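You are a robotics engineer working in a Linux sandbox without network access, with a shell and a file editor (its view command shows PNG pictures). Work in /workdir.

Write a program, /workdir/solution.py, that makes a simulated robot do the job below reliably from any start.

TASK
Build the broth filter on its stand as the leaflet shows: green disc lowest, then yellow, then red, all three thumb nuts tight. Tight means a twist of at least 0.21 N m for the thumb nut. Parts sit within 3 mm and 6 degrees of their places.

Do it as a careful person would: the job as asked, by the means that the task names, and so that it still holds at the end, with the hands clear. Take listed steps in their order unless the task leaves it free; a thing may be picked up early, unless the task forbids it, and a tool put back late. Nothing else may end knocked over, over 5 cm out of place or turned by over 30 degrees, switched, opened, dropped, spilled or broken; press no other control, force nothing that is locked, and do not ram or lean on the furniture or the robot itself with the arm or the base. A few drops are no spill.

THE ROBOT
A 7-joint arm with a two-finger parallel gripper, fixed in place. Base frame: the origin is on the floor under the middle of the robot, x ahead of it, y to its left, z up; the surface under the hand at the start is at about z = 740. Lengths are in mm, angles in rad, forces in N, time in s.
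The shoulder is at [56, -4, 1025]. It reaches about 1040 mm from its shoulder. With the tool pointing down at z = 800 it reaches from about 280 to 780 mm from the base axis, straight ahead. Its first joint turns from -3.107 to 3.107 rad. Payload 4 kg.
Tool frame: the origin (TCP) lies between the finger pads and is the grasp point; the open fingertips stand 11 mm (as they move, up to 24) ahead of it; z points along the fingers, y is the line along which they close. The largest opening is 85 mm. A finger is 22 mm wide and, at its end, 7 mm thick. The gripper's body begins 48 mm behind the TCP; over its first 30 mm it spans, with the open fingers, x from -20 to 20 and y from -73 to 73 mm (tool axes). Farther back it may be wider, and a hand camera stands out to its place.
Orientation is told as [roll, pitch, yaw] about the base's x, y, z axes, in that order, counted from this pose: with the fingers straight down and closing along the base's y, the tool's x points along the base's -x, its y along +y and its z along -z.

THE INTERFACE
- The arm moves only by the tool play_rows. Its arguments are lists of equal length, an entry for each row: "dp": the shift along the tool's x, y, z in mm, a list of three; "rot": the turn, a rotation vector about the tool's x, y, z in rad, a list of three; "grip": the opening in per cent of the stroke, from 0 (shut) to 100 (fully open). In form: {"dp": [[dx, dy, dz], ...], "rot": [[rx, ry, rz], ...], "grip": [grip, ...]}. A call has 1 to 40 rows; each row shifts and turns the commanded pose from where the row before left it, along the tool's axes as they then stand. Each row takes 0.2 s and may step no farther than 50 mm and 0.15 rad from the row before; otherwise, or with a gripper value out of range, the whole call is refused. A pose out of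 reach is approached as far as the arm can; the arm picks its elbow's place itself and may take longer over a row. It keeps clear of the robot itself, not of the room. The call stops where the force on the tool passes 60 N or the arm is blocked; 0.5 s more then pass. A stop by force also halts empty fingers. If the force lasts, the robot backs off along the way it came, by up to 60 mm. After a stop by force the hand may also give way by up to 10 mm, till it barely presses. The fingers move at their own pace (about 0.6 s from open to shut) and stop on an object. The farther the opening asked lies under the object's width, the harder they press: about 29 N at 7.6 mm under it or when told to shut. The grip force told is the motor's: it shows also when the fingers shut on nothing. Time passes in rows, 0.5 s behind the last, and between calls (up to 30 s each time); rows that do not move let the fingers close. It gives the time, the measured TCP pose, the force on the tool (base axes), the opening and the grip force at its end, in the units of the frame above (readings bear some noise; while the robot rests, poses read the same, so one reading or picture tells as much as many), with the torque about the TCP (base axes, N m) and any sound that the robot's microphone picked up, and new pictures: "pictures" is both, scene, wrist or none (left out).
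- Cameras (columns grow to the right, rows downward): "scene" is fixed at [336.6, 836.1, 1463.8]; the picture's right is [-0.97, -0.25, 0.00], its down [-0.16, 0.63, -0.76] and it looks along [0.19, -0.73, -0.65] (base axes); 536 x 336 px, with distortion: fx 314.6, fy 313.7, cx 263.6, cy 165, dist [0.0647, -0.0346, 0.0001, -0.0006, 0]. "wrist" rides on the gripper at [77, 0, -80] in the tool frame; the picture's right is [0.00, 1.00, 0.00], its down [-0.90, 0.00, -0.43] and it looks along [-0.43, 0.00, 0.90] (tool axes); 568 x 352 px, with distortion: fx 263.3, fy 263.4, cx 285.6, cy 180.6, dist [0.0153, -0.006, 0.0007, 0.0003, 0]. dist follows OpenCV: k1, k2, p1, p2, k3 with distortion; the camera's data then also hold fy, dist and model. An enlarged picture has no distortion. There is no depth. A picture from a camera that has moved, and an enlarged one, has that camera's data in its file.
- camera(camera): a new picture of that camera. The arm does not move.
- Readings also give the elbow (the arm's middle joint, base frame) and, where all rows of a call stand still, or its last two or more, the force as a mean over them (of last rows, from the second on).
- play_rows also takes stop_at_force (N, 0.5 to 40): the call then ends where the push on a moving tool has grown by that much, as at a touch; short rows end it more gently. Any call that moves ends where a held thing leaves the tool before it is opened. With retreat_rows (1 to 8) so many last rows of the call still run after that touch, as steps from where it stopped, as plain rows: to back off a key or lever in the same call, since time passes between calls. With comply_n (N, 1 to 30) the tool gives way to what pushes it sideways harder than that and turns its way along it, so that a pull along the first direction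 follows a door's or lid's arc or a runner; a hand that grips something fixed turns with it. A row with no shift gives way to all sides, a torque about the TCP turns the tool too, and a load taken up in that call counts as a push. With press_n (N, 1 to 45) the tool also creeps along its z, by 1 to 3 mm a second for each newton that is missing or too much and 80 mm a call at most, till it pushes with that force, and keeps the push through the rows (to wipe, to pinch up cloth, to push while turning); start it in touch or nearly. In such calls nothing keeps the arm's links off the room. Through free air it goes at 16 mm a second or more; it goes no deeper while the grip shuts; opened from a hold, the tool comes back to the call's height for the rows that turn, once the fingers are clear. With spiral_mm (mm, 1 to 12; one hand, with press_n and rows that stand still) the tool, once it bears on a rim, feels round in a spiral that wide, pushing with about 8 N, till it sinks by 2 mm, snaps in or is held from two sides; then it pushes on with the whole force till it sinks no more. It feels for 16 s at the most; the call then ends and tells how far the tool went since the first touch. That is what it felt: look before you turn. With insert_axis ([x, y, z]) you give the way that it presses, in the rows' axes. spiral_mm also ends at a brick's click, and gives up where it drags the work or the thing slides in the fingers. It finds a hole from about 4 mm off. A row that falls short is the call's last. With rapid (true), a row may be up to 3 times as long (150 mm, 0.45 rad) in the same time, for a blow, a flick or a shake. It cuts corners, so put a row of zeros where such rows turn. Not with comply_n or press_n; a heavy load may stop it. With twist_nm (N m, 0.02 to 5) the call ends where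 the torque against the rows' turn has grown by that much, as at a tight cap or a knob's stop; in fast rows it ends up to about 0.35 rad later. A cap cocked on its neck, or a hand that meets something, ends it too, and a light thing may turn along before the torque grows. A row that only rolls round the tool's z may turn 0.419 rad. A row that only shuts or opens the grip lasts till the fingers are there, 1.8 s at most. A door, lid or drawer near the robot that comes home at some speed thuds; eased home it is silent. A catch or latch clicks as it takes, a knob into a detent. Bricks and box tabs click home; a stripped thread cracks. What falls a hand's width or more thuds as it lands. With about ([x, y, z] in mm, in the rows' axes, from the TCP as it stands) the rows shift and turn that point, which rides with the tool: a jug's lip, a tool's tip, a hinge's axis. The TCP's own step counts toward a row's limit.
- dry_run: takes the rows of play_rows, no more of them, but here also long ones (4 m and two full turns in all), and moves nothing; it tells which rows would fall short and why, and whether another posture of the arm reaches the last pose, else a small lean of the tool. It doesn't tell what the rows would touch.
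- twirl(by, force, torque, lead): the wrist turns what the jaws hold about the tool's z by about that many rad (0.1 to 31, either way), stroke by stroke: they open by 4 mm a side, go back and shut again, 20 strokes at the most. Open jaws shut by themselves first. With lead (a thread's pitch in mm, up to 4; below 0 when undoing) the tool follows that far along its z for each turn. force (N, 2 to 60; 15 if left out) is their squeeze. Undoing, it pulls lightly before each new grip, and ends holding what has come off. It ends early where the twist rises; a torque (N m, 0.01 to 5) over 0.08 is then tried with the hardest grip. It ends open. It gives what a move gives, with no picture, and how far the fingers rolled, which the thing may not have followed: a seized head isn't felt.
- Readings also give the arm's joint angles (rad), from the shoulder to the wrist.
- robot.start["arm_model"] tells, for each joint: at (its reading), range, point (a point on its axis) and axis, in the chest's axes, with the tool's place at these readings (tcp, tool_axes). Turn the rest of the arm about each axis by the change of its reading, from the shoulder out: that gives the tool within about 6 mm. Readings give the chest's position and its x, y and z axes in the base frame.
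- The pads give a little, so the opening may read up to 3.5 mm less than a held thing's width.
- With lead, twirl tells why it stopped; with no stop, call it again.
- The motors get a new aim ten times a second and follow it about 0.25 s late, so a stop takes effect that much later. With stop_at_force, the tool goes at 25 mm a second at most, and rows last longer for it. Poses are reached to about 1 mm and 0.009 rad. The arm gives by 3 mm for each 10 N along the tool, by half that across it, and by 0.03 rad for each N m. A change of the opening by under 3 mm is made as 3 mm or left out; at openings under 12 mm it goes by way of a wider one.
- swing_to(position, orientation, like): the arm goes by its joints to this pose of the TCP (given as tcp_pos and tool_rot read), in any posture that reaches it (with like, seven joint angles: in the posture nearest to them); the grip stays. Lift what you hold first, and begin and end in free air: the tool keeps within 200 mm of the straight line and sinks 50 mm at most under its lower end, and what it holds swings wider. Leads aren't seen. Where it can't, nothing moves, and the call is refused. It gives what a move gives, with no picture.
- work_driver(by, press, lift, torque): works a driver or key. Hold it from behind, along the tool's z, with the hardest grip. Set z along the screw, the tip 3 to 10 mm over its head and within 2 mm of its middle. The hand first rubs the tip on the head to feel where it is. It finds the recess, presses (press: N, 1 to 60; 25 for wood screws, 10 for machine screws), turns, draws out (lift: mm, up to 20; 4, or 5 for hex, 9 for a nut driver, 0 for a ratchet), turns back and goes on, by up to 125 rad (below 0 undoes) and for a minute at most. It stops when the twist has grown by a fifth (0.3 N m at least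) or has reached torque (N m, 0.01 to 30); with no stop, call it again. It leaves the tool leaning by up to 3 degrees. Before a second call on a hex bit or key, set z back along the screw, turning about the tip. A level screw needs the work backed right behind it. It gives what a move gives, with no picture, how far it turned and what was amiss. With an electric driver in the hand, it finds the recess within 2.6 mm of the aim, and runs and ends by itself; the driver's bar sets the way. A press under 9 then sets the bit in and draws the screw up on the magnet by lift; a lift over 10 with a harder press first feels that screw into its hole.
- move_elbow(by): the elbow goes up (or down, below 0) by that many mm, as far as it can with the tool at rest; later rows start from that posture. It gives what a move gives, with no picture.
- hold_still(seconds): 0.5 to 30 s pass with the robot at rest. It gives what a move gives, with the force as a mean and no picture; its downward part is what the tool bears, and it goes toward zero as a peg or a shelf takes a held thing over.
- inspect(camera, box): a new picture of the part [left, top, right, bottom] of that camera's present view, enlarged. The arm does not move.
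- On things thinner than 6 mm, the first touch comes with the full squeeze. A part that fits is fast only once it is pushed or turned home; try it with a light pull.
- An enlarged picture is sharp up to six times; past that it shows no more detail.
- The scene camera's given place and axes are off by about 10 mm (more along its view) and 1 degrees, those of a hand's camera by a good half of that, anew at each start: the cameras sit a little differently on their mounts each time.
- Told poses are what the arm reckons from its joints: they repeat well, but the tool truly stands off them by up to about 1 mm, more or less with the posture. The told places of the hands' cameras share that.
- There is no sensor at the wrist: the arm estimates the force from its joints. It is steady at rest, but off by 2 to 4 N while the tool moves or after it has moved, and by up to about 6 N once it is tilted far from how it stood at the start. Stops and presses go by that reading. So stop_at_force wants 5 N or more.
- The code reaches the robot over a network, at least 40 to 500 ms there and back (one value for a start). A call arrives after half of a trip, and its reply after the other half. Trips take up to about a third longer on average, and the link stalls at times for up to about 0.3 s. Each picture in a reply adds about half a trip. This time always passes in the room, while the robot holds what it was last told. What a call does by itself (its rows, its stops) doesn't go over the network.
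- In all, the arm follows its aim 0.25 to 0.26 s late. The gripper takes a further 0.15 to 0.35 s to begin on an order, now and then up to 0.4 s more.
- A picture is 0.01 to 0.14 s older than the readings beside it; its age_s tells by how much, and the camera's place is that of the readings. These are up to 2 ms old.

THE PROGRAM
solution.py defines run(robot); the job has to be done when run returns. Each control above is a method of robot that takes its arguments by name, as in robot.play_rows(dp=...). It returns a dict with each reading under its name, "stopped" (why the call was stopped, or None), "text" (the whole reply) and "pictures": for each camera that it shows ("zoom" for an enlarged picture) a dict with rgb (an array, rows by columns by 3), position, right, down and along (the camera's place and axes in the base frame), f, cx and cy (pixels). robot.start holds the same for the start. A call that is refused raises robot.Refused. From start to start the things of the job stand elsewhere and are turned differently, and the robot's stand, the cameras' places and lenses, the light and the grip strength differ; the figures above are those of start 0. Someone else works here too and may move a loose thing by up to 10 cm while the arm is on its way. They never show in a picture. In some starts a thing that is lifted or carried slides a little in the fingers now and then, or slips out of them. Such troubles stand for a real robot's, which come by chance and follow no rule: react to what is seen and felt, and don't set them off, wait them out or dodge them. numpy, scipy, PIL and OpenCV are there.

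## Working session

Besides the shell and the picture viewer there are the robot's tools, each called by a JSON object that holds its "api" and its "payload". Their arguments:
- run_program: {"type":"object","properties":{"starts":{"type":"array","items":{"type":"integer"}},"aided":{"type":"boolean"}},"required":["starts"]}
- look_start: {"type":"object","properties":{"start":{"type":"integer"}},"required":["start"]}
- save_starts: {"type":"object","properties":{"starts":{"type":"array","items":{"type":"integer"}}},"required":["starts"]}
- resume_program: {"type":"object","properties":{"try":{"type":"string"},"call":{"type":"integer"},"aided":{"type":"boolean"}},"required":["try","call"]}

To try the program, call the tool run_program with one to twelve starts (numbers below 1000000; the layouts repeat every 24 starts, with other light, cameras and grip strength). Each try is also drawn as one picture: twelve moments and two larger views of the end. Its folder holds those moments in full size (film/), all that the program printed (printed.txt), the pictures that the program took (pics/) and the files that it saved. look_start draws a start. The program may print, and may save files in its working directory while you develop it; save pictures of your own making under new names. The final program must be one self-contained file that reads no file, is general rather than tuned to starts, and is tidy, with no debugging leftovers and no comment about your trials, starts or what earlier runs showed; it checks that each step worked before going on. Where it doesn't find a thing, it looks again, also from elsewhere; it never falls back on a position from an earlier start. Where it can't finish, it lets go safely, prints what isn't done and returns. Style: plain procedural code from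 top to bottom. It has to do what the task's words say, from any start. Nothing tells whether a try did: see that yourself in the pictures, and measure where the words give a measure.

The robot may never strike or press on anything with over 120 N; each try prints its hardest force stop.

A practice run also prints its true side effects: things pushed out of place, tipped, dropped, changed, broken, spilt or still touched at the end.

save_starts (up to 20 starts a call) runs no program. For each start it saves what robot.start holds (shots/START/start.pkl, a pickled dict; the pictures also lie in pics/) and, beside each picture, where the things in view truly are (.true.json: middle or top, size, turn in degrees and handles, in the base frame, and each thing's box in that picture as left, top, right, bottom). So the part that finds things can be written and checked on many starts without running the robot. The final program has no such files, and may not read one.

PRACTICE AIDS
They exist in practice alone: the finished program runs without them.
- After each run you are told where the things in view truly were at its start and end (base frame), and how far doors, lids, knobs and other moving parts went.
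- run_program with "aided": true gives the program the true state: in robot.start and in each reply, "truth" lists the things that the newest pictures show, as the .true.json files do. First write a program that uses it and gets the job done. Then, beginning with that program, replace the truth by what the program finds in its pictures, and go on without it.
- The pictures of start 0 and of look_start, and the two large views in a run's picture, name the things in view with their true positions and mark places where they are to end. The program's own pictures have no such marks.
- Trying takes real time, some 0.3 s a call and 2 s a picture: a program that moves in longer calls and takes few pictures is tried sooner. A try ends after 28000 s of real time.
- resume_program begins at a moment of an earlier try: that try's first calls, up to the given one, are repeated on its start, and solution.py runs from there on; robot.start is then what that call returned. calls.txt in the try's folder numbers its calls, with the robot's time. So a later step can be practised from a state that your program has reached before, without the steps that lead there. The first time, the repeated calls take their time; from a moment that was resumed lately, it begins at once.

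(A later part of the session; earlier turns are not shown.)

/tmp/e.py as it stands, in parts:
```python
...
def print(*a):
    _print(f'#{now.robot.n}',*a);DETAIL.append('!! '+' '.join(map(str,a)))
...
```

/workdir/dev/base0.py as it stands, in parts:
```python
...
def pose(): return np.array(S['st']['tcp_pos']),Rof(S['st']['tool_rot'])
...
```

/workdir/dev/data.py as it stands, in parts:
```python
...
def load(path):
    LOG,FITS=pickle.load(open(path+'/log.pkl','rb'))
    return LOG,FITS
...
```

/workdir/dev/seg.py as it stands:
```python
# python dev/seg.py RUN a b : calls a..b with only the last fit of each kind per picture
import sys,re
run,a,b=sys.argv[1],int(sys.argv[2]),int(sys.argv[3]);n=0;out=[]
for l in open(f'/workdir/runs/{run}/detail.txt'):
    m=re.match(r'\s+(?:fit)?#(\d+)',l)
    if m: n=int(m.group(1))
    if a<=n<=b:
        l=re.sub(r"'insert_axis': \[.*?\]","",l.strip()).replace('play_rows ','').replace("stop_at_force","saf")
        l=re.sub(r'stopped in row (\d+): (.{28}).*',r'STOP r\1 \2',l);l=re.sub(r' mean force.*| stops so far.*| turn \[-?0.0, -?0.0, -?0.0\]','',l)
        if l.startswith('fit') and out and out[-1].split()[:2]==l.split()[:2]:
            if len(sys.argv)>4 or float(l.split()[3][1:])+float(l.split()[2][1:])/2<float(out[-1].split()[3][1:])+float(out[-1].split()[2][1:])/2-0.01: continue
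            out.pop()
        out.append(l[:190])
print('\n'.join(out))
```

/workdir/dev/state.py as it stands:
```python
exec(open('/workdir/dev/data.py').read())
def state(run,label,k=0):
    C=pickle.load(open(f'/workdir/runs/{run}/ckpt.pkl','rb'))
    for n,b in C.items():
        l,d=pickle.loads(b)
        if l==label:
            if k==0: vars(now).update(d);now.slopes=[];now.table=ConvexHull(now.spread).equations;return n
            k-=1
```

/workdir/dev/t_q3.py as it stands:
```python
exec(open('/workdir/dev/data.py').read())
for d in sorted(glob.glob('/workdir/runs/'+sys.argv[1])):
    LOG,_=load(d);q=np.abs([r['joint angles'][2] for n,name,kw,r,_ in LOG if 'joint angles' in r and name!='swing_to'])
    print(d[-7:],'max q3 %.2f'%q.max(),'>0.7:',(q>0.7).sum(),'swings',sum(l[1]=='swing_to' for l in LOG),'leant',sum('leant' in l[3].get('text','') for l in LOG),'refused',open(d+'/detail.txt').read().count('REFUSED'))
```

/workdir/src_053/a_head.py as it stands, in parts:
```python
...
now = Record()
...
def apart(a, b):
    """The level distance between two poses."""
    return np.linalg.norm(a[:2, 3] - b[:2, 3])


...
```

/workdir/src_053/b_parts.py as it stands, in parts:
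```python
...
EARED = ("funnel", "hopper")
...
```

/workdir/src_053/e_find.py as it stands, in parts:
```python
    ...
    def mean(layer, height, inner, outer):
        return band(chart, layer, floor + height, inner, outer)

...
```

{"api": "run_program", "payload": {"starts": [77,78,79,80,81,82,83,84,85,86], "aided": true}}

```text
start 77: the program ran to its end; ended at 1467 s after 692 calls; force stops 0; side effects: none; picture: runs/053_start77/film.png
truly, at the start (base frame, mm): filter stand middle [297.0, 470.0, 874.0], turned 131.0 degrees; steel beaker middle [355.0, 655.0, 781.0], turned 29.0 degrees; funnel plate middle [370.0, 150.0, 753.0], turned -176.0 degrees; seal ring middle [165.0, 381.0, 749.0], turned -43.0 degrees; fine filter disc middle [88.0, 637.0, 753.0], turned -44.0 degrees; seal ring middle [159.0, 564.0, 749.0], turned -50.0 degrees; medium filter disc middle [84.0, 460.0, 753.0], turned -159.0 degrees; seal ring middle [5.0, 577.0, 749.0], turned -137.0 degrees; coarse filter disc middle [258.0, 290.0, 753.0], turned 164.0 degrees; seal ring middle [191.0, 748.0, 749.0], turned 143.0 degrees; filter hopper middle [555.0, 293.0, 769.0], turned -49.0 degrees; long sleeve middle [581.0, 22.0, 794.0], turned -49.0 degrees; thick washer middle [667.0, 171.0, 744.0], turned -147.0 degrees; long sleeve middle [623.0, 58.0, 794.0], turned -49.0 degrees; thick washer middle [825.0, 162.0, 744.0], turned -97.0 degrees; long sleeve middle [664.0, 95.0, 794.0], turned -49.0 degrees
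truly, at the end (base frame, mm): filter stand middle [297.0, 469.0, 874.0], turned 130.0 degrees; steel beaker middle [309.0, 479.0, 799.0], turned 90.0 degrees; funnel plate middle [327.0, 473.0, 862.0], turned -110.0 degrees; seal ring middle [309.0, 479.0, 876.0], turned -94.0 degrees; fine filter disc middle [309.0, 479.0, 891.0], turned -4.0 degrees; seal ring middle [309.0, 479.0, 905.0], turned -100.0 degrees; medium filter disc middle [309.0, 479.0, 920.0], turned 152.0 degrees; seal ring middle [309.0, 480.0, 934.0], turned -118.0 degrees; coarse filter disc middle [309.0, 480.0, 949.0], turned 143.0 degrees; seal ring middle [309.0, 479.0, 963.0], turned 132.0 degrees; filter hopper middle [305.0, 497.0, 994.0], turned 10.0 degrees; thick washer middle [380.0, 453.0, 990.0], turned 164.0 degrees; long sleeve middle [380.0, 454.0, 806.0], turned 32.0 degrees; thick washer middle [295.0, 553.0, 990.0], turned -126.0 degrees; long sleeve middle [295.0, 553.0, 806.0], turned 42.0 degrees; thick washer middle [251.0, 429.0, 990.0], turned -179.0 degrees
#286 ring: the ring is not where it was; trying again.
#690 DONE
#692 cpu 185 calls 693

start 78: the program ran to its end; ended at 1327 s after 615 calls; force stops 0; side effects: none; picture: runs/053_start78/film.png
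truly, at the start (base frame, mm): filter stand middle [324.0, 415.0, 874.0], turned -45.0 degrees; steel beaker middle [43.0, 430.0, 781.0], turned -48.0 degrees; funnel plate middle [397.0, 195.0, 753.0], turned -43.0 degrees; seal ring middle [191.0, 281.0, 749.0], turned 112.0 degrees; fine filter disc middle [70.0, 691.0, 753.0], turned -39.0 degrees; seal ring middle [235.0, 607.0, 749.0], turned -66.0 degrees; medium filter disc middle [372.0, 575.0, 753.0], turned -164.0 degrees; seal ring middle [-71.0, 594.0, 749.0], turned -42.0 degrees; coarse filter disc middle [160.0, 496.0, 753.0], turned 52.0 degrees; seal ring middle [308.0, 709.0, 749.0], turned 48.0 degrees; filter hopper middle [525.0, 331.0, 769.0], turned -46.0 degrees; long sleeve middle [538.0, 52.0, 794.0], turned -46.0 degrees; thick washer middle [741.0, 173.0, 744.0], turned -27.0 degrees; long sleeve middle [578.0, 90.0, 794.0], turned -46.0 degrees; thick washer middle [668.0, 110.0, 744.0], turned 128.0 degrees; long sleeve middle [618.0, 128.0, 794.0], turned -46.0 degrees
truly, at the end (base frame, mm): filter stand middle [324.0, 415.0, 874.0], turned -45.0 degrees; steel beaker middle [314.0, 405.0, 799.0], turned -32.0 degrees; funnel plate middle [296.0, 410.0, 862.0], turned 75.0 degrees; seal ring middle [314.0, 405.0, 876.0], turned 136.0 degrees; seal ring middle [314.0, 406.0, 934.0], turned -30.0 degrees; medium filter disc middle [314.0, 405.0, 920.0], turned -129.0 degrees; seal ring middle [314.0, 406.0, 905.0], turned 75.0 degrees; coarse filter disc middle [314.0, 405.0, 949.0], turned 17.0 degrees; seal ring middle [314.0, 405.0, 963.0], turned 174.0 degrees; filter hopper middle [327.0, 418.0, 994.0], turned -45.0 degrees; thick washer middle [333.0, 331.0, 990.0],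 turned -97.0 degrees; thick washer middle [241.0, 425.0, 991.0], turned 5.0 degrees; long sleeve middle [333.0, 331.0, 806.0], turned -163.0 degrees; thick washer middle [367.0, 458.0, 990.0], turned 171.0 degrees; thumb nut middle [333.0, 331.0, 1002.0], turned 115.0 degrees; thumb nut middle [240.0, 424.0, 1003.0], turned 98.0 degrees
#613 DONE
#615 cpu 176 calls 616

start 79: the program ran to its end; ended at 1870 s after 1317 calls; force stops 0; side effects: none; picture: runs/053_start79/film.png
truly, at the start (base frame, mm): filter stand middle [504.0, 369.0, 874.0], turned -118.0 degrees; steel beaker middle [479.0, 577.0, 781.0], turned 135.0 degrees; funnel plate middle [545.0, 114.0, 753.0], turned 45.0 degrees; seal ring middle [181.0, 381.0, 749.0], turned 49.0 degrees; fine filter disc middle [196.0, 611.0, 753.0], turned -45.0 degrees; seal ring middle [239.0, 515.0, 749.0], turned -50.0 degrees; medium filter disc middle [316.0, 430.0, 753.0], turned 154.0 degrees; seal ring middle [71.0, 506.0, 749.0], turned -48.0 degrees; coarse filter disc middle [392.0, 246.0, 753.0], turned 145.0 degrees; seal ring middle [319.0, 631.0, 749.0], turned 51.0 degrees; filter hopper middle [665.0, 243.0, 769.0], turned -46.0 degrees; long sleeve middle [692.0, -18.0, 794.0], turned -49.0 degrees; thick washer middle [697.0, 81.0, 756.0], turned -39.0 degrees; long sleeve middle [733.0, 18.0, 794.0], turned -49.0 degrees; thick washer middle [566.0, -21.0, 744.0], turned 167.0 degrees; long sleeve middle [775.0, 54.0, 794.0], turned -49.0 degrees
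truly, at the end (base frame, mm): filter stand middle [504.0, 369.0, 874.0], turned -118.0 degrees; steel beaker middle [479.0, 577.0, 781.0], turned 135.0 degrees; funnel plate middle [545.0, 114.0, 753.0], turned 45.0 degrees; seal ring middle [181.0, 381.0, 749.0], turned 49.0 degrees; fine filter disc middle [196.0, 611.0, 753.0], turned -45.0 degrees; seal ring middle [239.0, 515.0, 749.0], turned -50.0 degrees; medium filter disc middle [316.0, 430.0, 753.0], turned 154.0 degrees; seal ring middle [71.0, 506.0, 749.0], turned -48.0 degrees; coarse filter disc middle [392.0, 246.0, 753.0], turned 145.0 degrees; seal ring middle [319.0, 631.0, 749.0], turned 51.0 degrees; filter hopper middle [665.0, 243.0, 769.0], turned -46.0 degrees; long sleeve middle [692.0, -18.0, 794.0], turned -49.0 degrees; thick washer middle [697.0, 81.0, 756.0], turned -39.0 degrees; long sleeve middle [733.0, 18.0, 794.0], turned -49.0 degrees; thick washer middle [566.0, -21.0, 744.0], turned 167.0 degrees; long sleeve middle [775.0, 54.0, 794.0], turned -49.0 degrees
#1170 sleeve: the sleeve is not where it was; trying again.
#1185 sleeve: the sleeve is not where it was; trying again.
#1202 sleeve: the sleeve is not where it was; trying again.
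#1217 sleeve: the sleeve is not where it was; trying again.
#1232 sleeve: the sleeve is not where it was; trying again.
#1250 sleeve: the sleeve is not where it was; trying again.
#1265 sleeve: the sleeve is not where it was; trying again.
#1282 sleeve: the sleeve is not where it was; trying again.
#1299 sleeve: the sleeve is not where it was; trying again.
#1314 sleeve: the sleeve is not where it was; trying again.
#1314 STOPPED the sleeve is not where it was
#1316 cpu 997 calls 1317

start 80: the program ran to its end; ended at 1419 s after 622 calls; force stops 0; side effects: none; picture: runs/053_start80/film.png
truly, at the start (base frame, mm): filter stand middle [415.0, 357.0, 874.0], turned -54.0 degrees; steel beaker middle [228.0, 430.0, 781.0], turned -113.0 degrees; funnel plate middle [468.0, 122.0, 753.0], turned -45.0 degrees; seal ring middle [323.0, 203.0, 749.0], turned 176.0 degrees; fine filter disc middle [125.0, 617.0, 753.0], turned -48.0 degrees; seal ring middle [184.0, 528.0, 749.0], turned -45.0 degrees; medium filter disc middle [93.0, 457.0, 753.0], turned 142.0 degrees; seal ring middle [25.0, 541.0, 749.0], turned -37.0 degrees; coarse filter disc middle [496.0, 577.0, 753.0], turned 91.0 degrees; seal ring middle [439.0, 696.0, 749.0], turned -74.0 degrees; filter hopper middle [594.0, 253.0, 769.0], turned -41.0 degrees; long sleeve middle [635.0, -12.0, 794.0], turned -49.0 degrees; thick washer middle [740.0, 191.0, 744.0], turned 116.0 degrees; long sleeve middle [676.0, 24.0, 794.0], turned -49.0 degrees; thick washer middle [627.0, -92.0, 744.0], turned -27.0 degrees; long sleeve middle [718.0, 60.0, 794.0], turned -49.0 degrees
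truly, at the end (base frame, mm): filter stand middle [414.0, 356.0, 874.0], turned -54.0 degrees; steel beaker middle [401.0, 348.0, 799.0], turned -86.0 degrees; funnel plate middle [384.0, 355.0, 862.0], turned 66.0 degrees; seal ring middle [402.0, 348.0, 876.0], turned -97.0 degrees; fine filter disc middle [402.0, 348.0, 891.0], turned 88.0 degrees; seal ring middle [401.0, 347.0, 934.0], turned -80.0 degrees; medium filter disc middle [401.0, 348.0, 920.0], turned 148.0 degrees; seal ring middle [402.0, 348.0, 905.0], turned -50.0 degrees; coarse filter disc middle [400.0, 347.0, 949.0], turned 107.0 degrees; seal ring middle [401.0, 346.0, 963.0], turned -9.0 degrees; filter hopper middle [417.0, 358.0, 993.0], turned -54.0 degrees; long sleeve middle [332.0, 378.0, 806.0], turned -121.0 degrees; thick washer middle [332.0, 377.0, 990.0], turned -10.0 degrees; thick washer middle [463.0, 393.0, 990.0], turned 3.0 degrees; thumb nut middle [332.0, 378.0, 1002.0], turned 153.0 degrees; thumb nut middle [410.0, 272.0, 1002.0], turned -125.0 degrees
#391 nut: the nut is not where it was; trying again.
#620 DONE
#622 cpu 164 calls 623

start 81: the program ran to its end; ended at 1227 s after 557 calls; force stops 0; side effects: none; picture: runs/053_start81/film.png
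truly, at the start (base frame, mm): filter stand middle [400.0, 274.0, 874.0], turned 135.0 degrees; steel beaker middle [454.0, 544.0, 781.0], turned 96.0 degrees; funnel plate middle [515.0, 90.0, 753.0], turned -46.0 degrees; seal ring middle [205.0, 308.0, 749.0], turned -39.0 degrees; fine filter disc middle [154.0, 572.0, 753.0], turned -50.0 degrees; seal ring middle [288.0, 444.0, 749.0], turned -74.0 degrees; medium filter disc middle [142.0, 404.0, 753.0], turned 71.0 degrees; seal ring middle [43.0, 502.0, 749.0], turned -51.0 degrees; coarse filter disc middle [495.0, 402.0, 753.0], turned 80.0 degrees; seal ring middle [344.0, 699.0, 749.0], turned 101.0 degrees; filter hopper middle [619.0, 220.0, 769.0], turned -40.0 degrees; long sleeve middle [675.0, -35.0, 794.0], turned -44.0 degrees; thick washer middle [843.0, 46.0, 744.0], turned -139.0 degrees; long sleeve middle [713.0, 4.0, 794.0], turned -44.0 degrees; thick washer middle [578.0, -50.0, 744.0], turned -169.0 degrees; long sleeve middle [751.0, 44.0, 794.0], turned -44.0 degrees
truly, at the end (base frame, mm): filter stand middle [400.0, 271.0, 874.0], turned 134.0 degrees; steel beaker middle [411.0, 282.0, 799.0], turned -20.0 degrees; funnel plate middle [407.0, 301.0, 862.0], turned 14.0 degrees; seal ring middle [411.0, 282.0, 934.0], turned -36.0 degrees; fine filter disc middle [411.0, 283.0, 891.0], turned -5.0 degrees; seal ring middle [412.0, 283.0, 876.0], turned -80.0 degrees; medium filter disc middle [411.0, 282.0, 920.0], turned 35.0 degrees; seal ring middle [411.0, 283.0, 905.0], turned 3.0 degrees; coarse filter disc middle [412.0, 282.0, 949.0], turned 86.0 degrees; seal ring middle [411.0, 282.0, 963.0], turned -175.0 degrees; filter hopper middle [406.0, 300.0, 994.0],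 turned 14.0 degrees; long sleeve middle [356.0, 229.0, 806.0], turned 74.0 degrees; thick washer middle [392.0, 355.0, 991.0], turned 106.0 degrees; long sleeve middle [484.0, 261.0, 806.0], turned 51.0 degrees; thick washer middle [356.0, 228.0, 990.0], turned 154.0 degrees; thick washer middle [484.0, 260.0, 991.0], turned -95.0 degrees
#555 DONE
#557 cpu 152 calls 558

start 82: the program ran to its end; ended at 1673 s after 767 calls; force stops 0; side effects: none; picture: runs/053_start82/film.png
truly, at the start (base frame, mm): filter stand middle [443.0, 341.0, 874.0], turned -46.0 degrees; steel beaker middle [329.0, 534.0, 781.0], turned 160.0 degrees; funnel plate middle [486.0, 91.0, 753.0], turned -41.0 degrees; seal ring middle [261.0, 263.0, 749.0], turned -90.0 degrees; seal ring middle [216.0, 488.0, 749.0], turned -45.0 degrees; medium filter disc middle [125.0, 405.0, 753.0], turned -65.0 degrees; seal ring middle [34.0, 473.0, 749.0], turned -46.0 degrees; coarse filter disc middle [295.0, 419.0, 753.0], turned -127.0 degrees; seal ring middle [293.0, 657.0, 749.0], turned 45.0 degrees; filter hopper middle [601.0, 213.0, 769.0], turned -50.0 degrees; long sleeve middle [683.0, -17.0, 794.0], turned -46.0 degrees; thick washer middle [516.0, -36.0, 744.0], turned -48.0 degrees; long sleeve middle [723.0, 21.0, 794.0], turned -46.0 degrees; thick washer middle [644.0, -86.0, 744.0], turned 165.0 degrees; long sleeve middle [762.0, 59.0, 794.0], turned -46.0 degrees; thick washer middle [722.0, -102.0, 744.0], turned 30.0 degrees
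truly, at the end (base frame, mm): filter stand middle [444.0, 343.0, 874.0], turned -47.0 degrees; steel beaker middle [434.0, 333.0, 799.0], turned 85.0 degrees; funnel plate middle [447.0, 345.0, 862.0], turned -47.0 degrees; seal ring middle [434.0, 332.0, 876.0], turned -106.0 degrees; seal ring middle [432.0, 333.0, 934.0], turned -93.0 degrees; seal ring middle [434.0, 332.0, 905.0], turned -53.0 degrees; coarse filter disc middle [433.0, 333.0, 949.0], turned -173.0 degrees; seal ring middle [433.0, 333.0, 963.0], turned 169.0 degrees; filter hopper middle [446.0, 346.0, 994.0], turned -47.0 degrees; long sleeve middle [488.0, 385.0, 806.0], turned -94.0 degrees; thick washer middle [487.0, 384.0, 990.0], turned -14.0 degrees; long sleeve middle [359.0, 354.0, 806.0], turned -107.0 degrees; thick washer middle [359.0, 354.0, 990.0], turned 156.0 degrees; long sleeve middle [450.0, 259.0, 806.0], turned 149.0 degrees; thick washer middle [450.0, 258.0, 991.0], turned 16.0 degrees; thumb nut middle [488.0, 385.0, 1002.0], turned 49.0 degrees
#145 funnel: the funnel is not in the fingers; trying again.
#173 funnel: the funnel is not where it was; trying again.
#503 nut: the nut is not in the fingers; trying again.
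#765 DONE
#767 cpu 249 calls 768

start 83: the program ran to its end; ended at 2097 s after 840 calls; force stops 0; side effects: none; picture: runs/053_start83/film.png
truly, at the start (base frame, mm): filter stand middle [489.0, 293.0, 874.0], turned -39.0 degrees; steel beaker middle [564.0, 465.0, 781.0], turned -64.0 degrees; funnel plate middle [510.0, 22.0, 753.0], turned -48.0 degrees; seal ring middle [381.0, 143.0, 749.0], turned -31.0 degrees; fine filter disc middle [254.0, 609.0, 753.0], turned -48.0 degrees; seal ring middle [328.0, 405.0, 749.0], turned -41.0 degrees; medium filter disc middle [181.0, 349.0, 753.0], turned -47.0 degrees; seal ring middle [108.0, 454.0, 749.0], turned -39.0 degrees; coarse filter disc middle [255.0, 268.0, 753.0], turned -145.0 degrees; seal ring middle [427.0, 581.0, 749.0], turned -180.0 degrees; filter hopper middle [668.0, 195.0, 769.0], turned -43.0 degrees; long sleeve middle [690.0, -118.0, 794.0], turned -50.0 degrees; thick washer middle [621.0, 82.0, 744.0], turned -51.0 degrees; long sleeve middle [732.0, -82.0, 794.0], turned -50.0 degrees; thick washer middle [636.0, -107.0, 751.0], turned -33.0 degrees; long sleeve middle [774.0, -47.0, 794.0], turned -50.0 degrees
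truly, at the end (base frame, mm): filter stand middle [482.0, 294.0, 874.0], turned -43.0 degrees; funnel plate middle [486.0, 297.0, 862.0], turned -43.0 degrees; seal ring middle [472.0, 282.0, 876.0], turned -32.0 degrees; seal ring middle [472.0, 282.0, 934.0], turned -104.0 degrees; seal ring middle [473.0, 283.0, 905.0], turned -111.0 degrees; coarse filter disc middle [472.0, 283.0, 949.0], turned -147.0 degrees; seal ring middle [473.0, 283.0, 963.0], turned -153.0 degrees; filter hopper middle [485.0, 297.0, 994.0], turned -42.0 degrees; long sleeve middle [524.0, 339.0, 806.0], turned -120.0 degrees; thick washer middle [523.0, 339.0, 991.0], turned -50.0 degrees; long sleeve middle [398.0, 300.0, 806.0], turned -141.0 degrees; thick washer middle [398.0, 299.0, 990.0], turned -4.0 degrees; long sleeve middle [496.0, 210.0, 806.0], turned 149.0 degrees; thick washer middle [495.0, 211.0, 990.0], turned -62.0 degrees; thumb nut middle [524.0, 339.0, 1003.0], turned -143.0 degrees; thumb nut middle [495.0, 211.0, 1002.0], turned 46.0 degrees
#142 beaker: the beaker is not in the fingers; trying again.
#323 green: the green is not in the fingers; trying again.
#741 nut: the stand is not as it was; trying again.
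#838 DONE
#840 cpu 280 calls 841

start 84: the program ran to its end; ended at 1500 s after 570 calls; force stops 0; side effects: none; picture: runs/053_start84/film.png
truly, at the start (base frame, mm): filter stand middle [530.0, -176.0, 874.0], turned 77.0 degrees; steel beaker middle [374.0, -262.0, 781.0], turned 178.0 degrees; funnel plate middle [345.0, -401.0, 753.0], turned -92.0 degrees; seal ring middle [334.0, -163.0, 749.0], turned -173.0 degrees; fine filter disc middle [475.0, 193.0, 753.0], turned -102.0 degrees; seal ring middle [448.0, 92.0, 749.0], turned -90.0 degrees; medium filter disc middle [336.0, 66.0, 753.0], turned 145.0 degrees; seal ring middle [370.0, 221.0, 749.0], turned -83.0 degrees; coarse filter disc middle [501.0, -12.0, 753.0], turned -174.0 degrees; seal ring middle [724.0, -38.0, 749.0], turned 85.0 degrees; filter hopper middle [524.0, -389.0, 769.0], turned -165.0 degrees; long sleeve middle [383.0, -613.0, 794.0], turned -90.0 degrees; thick washer middle [594.0, -541.0, 744.0], turned 7.0 degrees; long sleeve middle [438.0, -613.0, 794.0], turned -90.0 degrees; thick washer middle [341.0, -664.0, 744.0], turned -75.0 degrees; long sleeve middle [493.0, -613.0, 794.0], turned -90.0 degrees
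truly, at the end (base frame, mm): filter stand middle [529.0, -177.0, 874.0], turned 75.0 degrees; steel beaker middle [544.0, -181.0, 799.0], turned -156.0 degrees; funnel plate middle [557.0, -168.0, 862.0], turned -45.0 degrees; seal ring middle [544.0, -183.0, 934.0], turned -119.0 degrees; fine filter disc middle [543.0, -182.0, 891.0], turned -26.0 degrees; seal ring middle [543.0, -182.0, 905.0], turned -104.0 degrees; medium filter disc middle [543.0, -182.0, 920.0], turned -119.0 degrees; seal ring middle [544.0, -181.0, 876.0], turned -111.0 degrees; coarse filter disc middle [543.0, -182.0, 949.0], turned 132.0 degrees; seal ring middle [543.0, -182.0, 963.0], turned 150.0 degrees; filter hopper middle [548.0, -200.0, 994.0], turned -165.0 degrees; long sleeve middle [470.0, -162.0, 806.0], turned 9.0 degrees; thick washer middle [596.0, -127.0, 991.0], turned -135.0 degrees; long sleeve middle [564.0, -254.0, 806.0], turned -29.0 degrees; thick washer middle [563.0, -254.0, 991.0], turned 160.0 degrees; long sleeve middle [597.0, -127.0, 806.0], turned -62.0 degrees
#161 ring: the ring is not in the fingers; trying again.
#568 DONE
#570 cpu 157 calls 571

start 85: the program ran to its end; ended at 1424 s after 606 calls; force stops 0; side effects: none; picture: runs/053_start85/film.png
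truly, at the start (base frame, mm): filter stand middle [381.0, 331.0, 874.0], turned -45.0 degrees; steel beaker middle [247.0, 413.0, 781.0], turned 149.0 degrees; funnel plate middle [477.0, 109.0, 753.0], turned -47.0 degrees; seal ring middle [261.0, 242.0, 749.0], turned -140.0 degrees; fine filter disc middle [379.0, 536.0, 753.0], turned -46.0 degrees; seal ring middle [174.0, 501.0, 749.0], turned -33.0 degrees; medium filter disc middle [103.0, 420.0, 753.0], turned -53.0 degrees; seal ring middle [17.0, 521.0, 749.0], turned -154.0 degrees; coarse filter disc middle [417.0, 674.0, 753.0], turned 149.0 degrees; seal ring middle [310.0, 617.0, 749.0], turned -60.0 degrees; filter hopper middle [577.0, 256.0, 769.0], turned -147.0 degrees; long sleeve middle [634.0, -21.0, 794.0], turned -45.0 degrees; thick washer middle [365.0, 80.0, 744.0], turned 42.0 degrees; long sleeve middle [672.0, 18.0, 794.0], turned -45.0 degrees; thick washer middle [572.0, -28.0, 744.0], turned -108.0 degrees; long sleeve middle [711.0, 57.0, 794.0], turned -45.0 degrees
truly, at the end (base frame, mm): filter stand middle [381.0, 331.0, 874.0], turned -46.0 degrees; funnel plate middle [353.0, 326.0, 862.0], turned 74.0 degrees; seal ring middle [371.0, 320.0, 876.0], turned -76.0 degrees; seal ring middle [371.0, 320.0, 905.0], turned 1.0 degrees; seal ring middle [371.0, 321.0, 934.0], turned -90.0 degrees; coarse filter disc middle [371.0, 321.0, 949.0], turned -77.0 degrees; seal ring middle [370.0, 321.0, 963.0], turned -56.0 degrees; filter hopper middle [375.0, 302.0, 993.0], turned -166.0 degrees; long sleeve middle [426.0, 373.0, 806.0], turned 139.0 degrees; thick washer middle [425.0, 373.0, 990.0], turned 54.0 degrees; long sleeve middle [298.0, 341.0, 806.0], turned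 -93.0 degrees; thick washer middle [389.0, 247.0, 990.0], turned -76.0 degrees; long sleeve middle [389.0, 246.0, 806.0], turned 158.0 degrees; thick washer middle [297.0, 341.0, 990.0], turned -154.0 degrees; thumb nut middle [389.0, 247.0, 1002.0], turned 64.0 degrees; thumb nut middle [298.0, 341.0, 1002.0], turned 44.0 degrees
#604 DONE
#606 cpu 178 calls 607

start 86: the program ran to its end; ended at 1563 s after 664 calls; force stops 0; side effects: none; picture: runs/053_start86/film.png
truly, at the start (base frame, mm): filter stand middle [376.0, 410.0, 874.0], turned 41.0 degrees; steel beaker middle [398.0, 641.0, 781.0], turned 110.0 degrees; funnel plate middle [414.0, 160.0, 753.0], turned -165.0 degrees; seal ring middle [185.0, 427.0, 749.0], turned -132.0 degrees; fine filter disc middle [61.0, 621.0, 753.0], turned -30.0 degrees; seal ring middle [258.0, 534.0, 749.0], turned -79.0 degrees; medium filter disc middle [36.0, 463.0, 753.0], turned -42.0 degrees; seal ring middle [-42.0, 554.0, 749.0], turned 124.0 degrees; coarse filter disc middle [229.0, 314.0, 753.0], turned -165.0 degrees; seal ring middle [308.0, 718.0, 749.0], turned -130.0 degrees; filter hopper middle [531.0, 303.0, 769.0], turned -45.0 degrees; long sleeve middle [623.0, 10.0, 794.0], turned -44.0 degrees; thick washer middle [312.0, 246.0, 744.0], turned -177.0 degrees; long sleeve middle [661.0, 50.0, 794.0], turned -44.0 degrees; thick washer middle [776.0, 171.0, 744.0], turned -146.0 degrees; long sleeve middle [700.0, 89.0, 794.0], turned -44.0 degrees
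truly, at the end (base frame, mm): filter stand middle [376.0, 411.0, 874.0], turned 40.0 degrees; steel beaker middle [386.0, 400.0, 799.0], turned 100.0 degrees; funnel plate middle [405.0, 403.0, 862.0], turned -80.0 degrees; seal ring middle [387.0, 400.0, 876.0], turned -113.0 degrees; fine filter disc middle [386.0, 400.0, 891.0], turned 70.0 degrees; seal ring middle [386.0, 399.0, 934.0], turned -139.0 degrees; medium filter disc middle [386.0, 400.0, 920.0], turned -63.0 degrees; seal ring middle [386.0, 400.0, 905.0], turned -155.0 degrees; coarse filter disc middle [386.0, 399.0, 949.0], turned -155.0 degrees; seal ring middle [387.0, 399.0, 963.0], turned -120.0 degrees; filter hopper middle [405.0, 402.0, 993.0], turned -80.0 degrees; thick washer middle [336.0, 457.0, 990.0], turned -68.0 degrees; long sleeve middle [360.0, 328.0, 806.0], turned -65.0 degrees; thick washer middle [460.0, 413.0, 990.0], turned -4.0 degrees; long sleeve middle [461.0, 413.0, 806.0], turned 162.0 degrees; thick washer middle [360.0, 327.0, 990.0], turned -64.0 degrees
#662 DONE
#664 cpu 195 calls 665
```

```bash
cd /workdir; python dev/t_q3.py '053_*'; grep -n "fit#" runs/053_start79/detail.txt | awk '{print $2,$3,$4,$5,$7,$8,$9}' | sed -n '1,400p' | grep -n "stand\|rods\|block" | head -40; cat > /tmp/s.py <<'E'
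exec(open('/workdir/dev/state.py').read())
for r in('053_start79','046_start55' ):
    try: print(state(r,0))
    except Exception as e: continue
    print([(t.kind,t.pose[:3,3].round().tolist()) for t in now.things]);print(now.mount.round(3))
E
python /tmp/s.py
```

```text
start77 max q3 1.13 >0.7: 17 swings 16 leant 0 refused 0
start78 max q3 0.65 >0.7: 0 swings 15 leant 0 refused 0
start79 max q3 1.18 >0.7: 2 swings 19 leant 0 refused 1
start80 max q3 0.62 >0.7: 0 swings 9 leant 0 refused 0
start81 max q3 0.77 >0.7: 4 swings 8 leant 0 refused 0
start82 max q3 0.77 >0.7: 1 swings 24 leant 0 refused 0
start83 max q3 0.72 >0.7: 2 swings 27 leant 0 refused 0
start84 max q3 1.41 >0.7: 3 swings 7 leant 0 refused 0
start85 max q3 0.68 >0.7: 0 swings 9 leant 0 refused 0
start86 max q3 0.70 >0.7: 0 swings 18 leant 0 refused 0
36:fit#18 block q0.71 e0.62 [704.7, 51.5, 740.0]
37:fit#18 block q0.75 e0.50 [-122.2, 891.1, 740.0]
38:fit#18 block q0.30 e0.22 [183.1, 838.7, 740.0]
39:fit#18 stand q0.31 e0.27 [517.8, 363.6, 740.0]
40:fit#18 stand q0.54 e0.56 [490.4, 377.7, 740.0]
41:fit#18 stand q0.26 e0.22 [-52.8, 774.4, 740.0]
42:fit#18 stand q0.24 e0.19 [-21.7, 772.7, 740.0]
94:fit#30 rods q0.53 e0.43 [490.6, 377.2, 740.0]
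95:fit#30 rods q0.54 e0.53 [490.6, 377.3, 740.0]
96:fit#30 rods q0.64 e0.53 [490.1, 377.0, 740.0]
97:fit#30 rods q0.58 e0.60 [489.6, 378.1, 740.0]
98:fit#30 rods q0.43 e0.50 [490.1, 378.0, 740.0]
99:fit#30 rods q0.52 e0.53 [490.6, 376.9, 740.0]
100:fit#30 rods q0.53 e0.58 [490.8, 376.9, 740.0]
101:fit#30 rods q0.54 e0.52 [491.5, 377.4, 740.0]
102:fit#30 stand q0.55 e0.54 [490.7, 377.8, 740.0]
103:fit#30 stand q0.60 e0.55 [490.7, 378.0, 740.0]
104:fit#30 stand q0.60 e0.55 [490.6, 378.1, 740.0]
105:fit#30 stand q0.60 e0.55 [490.6, 378.1, 740.0]
1168
[('red', [391.0, 247.0, 740.0]), ('green', [197.0, 614.0, 740.0]), ('yellow', [315.0, 432.0, 740.0]), ('hopper', [652.0, 231.0, 740.0]), ('funnel', [559.0, 101.0, 740.0]), ('block', [-122.0, 891.0, 740.0]), ('stand', [491.0, 378.0, 740.0]), ('ring', [239.0, 517.0, 740.0]), ('ring', [320.0, 633.0, 740.0]), ('ring', [72.0, 508.0, 740.0]), ('ring', [182.0, 384.0, 740.0]), ('beaker', [478.0, 577.0, 740.0]), ('sleeve', [-138.0, 800.0, 765.0]), ('sleeve', [-425.0, 815.0, 752.0]), ('sleeve', [651.0, 134.0, 740.0]), ('washer', [565.0, -20.0, 740.0]), ('washer', [702.0, 82.0, 740.0]), ('nut', [707.0, -119.0, 740.0]), ('washer', [816.0, 381.0, 751.0]), ('nut', [756.0, -88.0, 740.0]), ('nut', [863.0, 8.0, 740.0])]
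[[ 1.000e+00  6.000e-03 -2.000e-03 -1.530e-01]
 [-6.000e-03  1.000e+00 -1.000e-03  2.485e+00]
 [ 2.000e-03  1.000e-03  1.000e+00 -8.438e+00]
 [ 0.000e+00  0.000e+00  0.000e+00  1.000e+00]]
```

```bash
cd /workdir && python dev/pics.py 4 0.7 053_start79:3 :5 :7 :9 :11 :13 :15 :17 :19 :21 :23 :25 2>&1 | tail -2; python dev/seg.py 053_start79 1 32 | grep -v "^fit" | cut -c1-120
```

```text
#1 t1.2 n3  p[451.3, 87.7, 1140.7] F[-0.1, 0.0, -2.6] g85.1 q3=-1.182
#2 t9.4 swing_to n0  p[463.7, 147.6, 1140.3] F[-1.9, 0.3, -3.1] g85.1 q3=-0.017
#3 t10.2 n1  p[463.6, 147.6, 1140.1] F[-1.8, 0.4, -3.1] g85.1 q3=-0.017
#5 t13.5 n5  p[389.4, 277.2, 1140.0] F[-0.8, 0.3, -0.3] g85.1 q3=-0.194
#7 t17.1 n5  p[275.2, 372.2, 1140.5] F[-1.3, 1.5, -1.4] g85.1 q3=-0.361
#9 t20.4 n5  p[134.5, 422.7, 1139.9] F[0.1, 1.6, -0.2] g85.1 q3=-0.534
#11 t27.1 n16  p[490.9, -0.6, 1140.1] F[-1.5, 2.4, -1.2] g85.1 q3=0.119
#13 t32.4 n12  p[374.8, 345.6, 1122.9] F[0.4, 0.4, -1.7] g85.1 q3=0.126
#15 t36.9 n18  p[312.7, 307.3, 1115.2] F[0.5, 2.6, -1.9] g85.1 q3=-0.105
#17 t41.3 n18  p[337.7, 376.2, 1122.1] F[-0.6, -1.3, -0.4] g85.1 q3=-0.278
#19 t66.7 n35  p[486.9, 395.4, 1100.2] F[-0.6, 0.1, -0.9] g85.1 q3=0.6
#20 t69.2 swing_to n0  p[487.3, 395.5, 1100.9] F[-0.8, 0.1, -1.2] g85.1 q3=0.04
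#21 t70.0 n1  p[487.2, 395.5, 1100.7] F[-0.9, 0.3, -1.2] g85.1 q3=0.04
#23 t74.5 n18  p[444.0, 337.2, 1119.3] F[-0.5, 2.7, -1.2] g85.1 q3=-0.447
#25 t76.9 n8  p[489.4, 365.2, 1130.8] F[-1.5, 0.5, -0.8] g85.1 q3=-0.564
#27 t78.6 n4  p[495.2, 368.1, 1125.8] F[-1.0, 0.9, -0.5] g85.1 q3=-0.607
#28 t81.1 swing_to n0  p[494.9, 368.9, 1124.7] F[-0.3, 1.2, -2.1] g85.1 q3=-0.007
#29 t83.5 n9  p[508.0, 371.6, 1101.0] F[-1.5, -0.6, 0.7] g85.1 q3=-0.187
#31 t95.5 n20  p[-92.3, 746.4, 1005.4] F[-2.0, 0.8, -1.5] g85.1 q3=0.079
```

View /tmp/m.png

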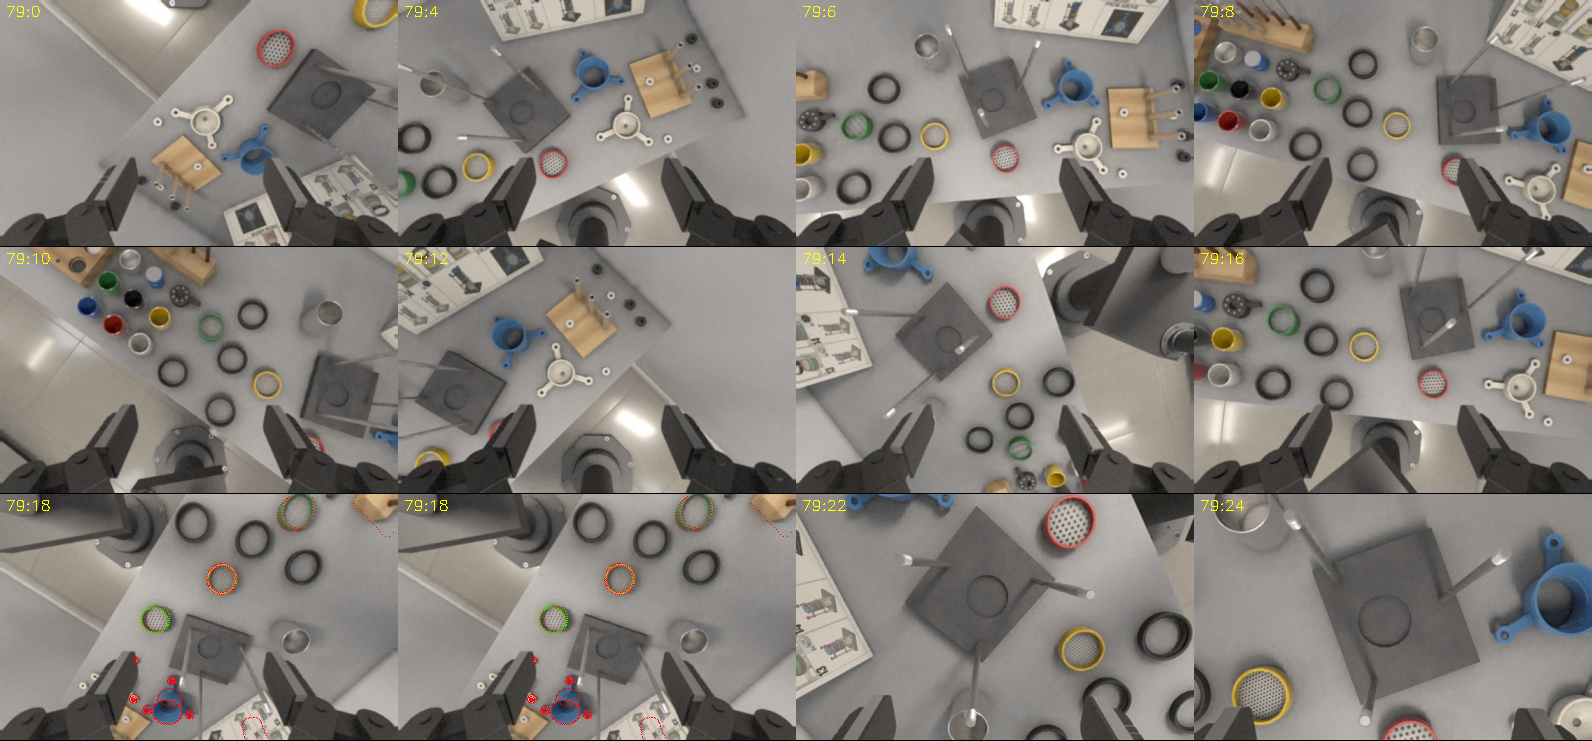

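```bash
cd /workdir && for s in 77 84 81; do grep "q3=" runs/053_start$s/detail.txt | awk -v s=$s '{for(i=1;i<=NF;i++) if($i ~ /^q3=/){v=substr($i,4)+0; if(v>0.72||v<-0.72) printf "%s:%s %s %.2f; ", s,$1,$4,v}}'; echo; done; cat > dev/t_block.py <<'E'
exec(open('/workdir/dev/state.py').read())
import os
for d in sorted(glob.glob('/workdir/runs/05[13]_*')+glob.glob('/workdir/runs/046_*')):
    LOG,FITS=load(d);state(os.path.basename(d),0)
    B={}
    for n,kind,p,out,q,_ in [f for f in FITS if len(f)==6]:
        if kind=='block' and q>0.4: B[tuple((out[:2,3]/60).round())]=(out,q)
    E=[t for t in now.things if t.kind in EARED]
    print(d[-2:],[(round(q,2),round(np.mean([apart(o,t.pose) for t in E])),round(apart(o,now.stand.pose))) for o,q in B.values()],end=' ')
E
python dev/t_block.py
```

```text
77:#1 n4 -1.13; 77:#489 n14 0.90; 77:#490 n1 0.90; 77:#495 n27 0.91; 77:#496 n36 0.89; 77:#497 n36 0.89; 77:#498 n36 0.90; 77:#499 n36 0.90; 77:#500 n36 0.90; 77:#501 n36 0.91; 77:#502 n36 0.90; 77:#503 n1 0.90; 77:#508 n9 0.91; 77:#509 n1 0.91; 77:#510 n1 0.90; 77:#511 n3 0.82; 
84:#1 n4 1.38; 
81:#1 n3 -0.77; 81:#448 n14 0.72; 
57 [(0.82, 187, 369), (0.66, 1008, 802)] 58 [(0.72, 202, 382), (0.66, 1015, 810)] 59 [(0.85, 226, 399), (0.65, 1011, 805)] 60 [(0.71, 209, 406)] 61 [(0.74, 210, 384)] 62 [(0.76, 240, 402), (0.47, 745, 560)] 63 [(0.78, 186, 388), (0.42, 783, 556)] 64 [(0.73, 213, 377), (0.65, 1021, 844)] 65 [(0.59, 206, 432)] 66 [(0.8, 205, 505), (0.44, 771, 439)] 67 [(0.85, 191, 381), (0.41, 773, 557), (0.61, 1007, 799)] 68 [(0.81, 201, 385)] 69 [(0.81, 191, 375)] 70 [(0.81, 198, 396), (0.41, 797, 585)] 71 [(0.75, 193, 386), (0.59, 1020, 801)] 72 [(0.84, 202, 398), (0.42, 767, 544)] 73 [(0.81, 210, 406), (0.66, 1018, 797)] 74 [(0.84, 187, 347), (0.54, 779, 593)] 75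 [(0.71, 212, 394), (0.63, 1014, 812)] 76 [(0.77, 192, 385), (0.61, 1006, 792)] 77 [(0.82, 218, 483), (0.46, 751, 450)] 78 [(0.75, 187, 367), (0.46, 773, 567)] 79 [(0.71, 171, 390), (0.75, 1030, 799)] 80 [(0.8, 197, 380), (0.69, 1009, 802)] 81 [(0.64, 187, 370), (0.64, 1010, 803)] 82 [(0.76, 201, 380), (0.59, 1013, 808)] 83 [(0.72, 226, 400), (0.51, 1013, 808)] 84 [(0.7, 209, 405)] 85 [(0.82, 210, 384), (0.67, 1002, 798)] 86 [(0.77, 240, 402), (0.43, 745, 561)] 
```

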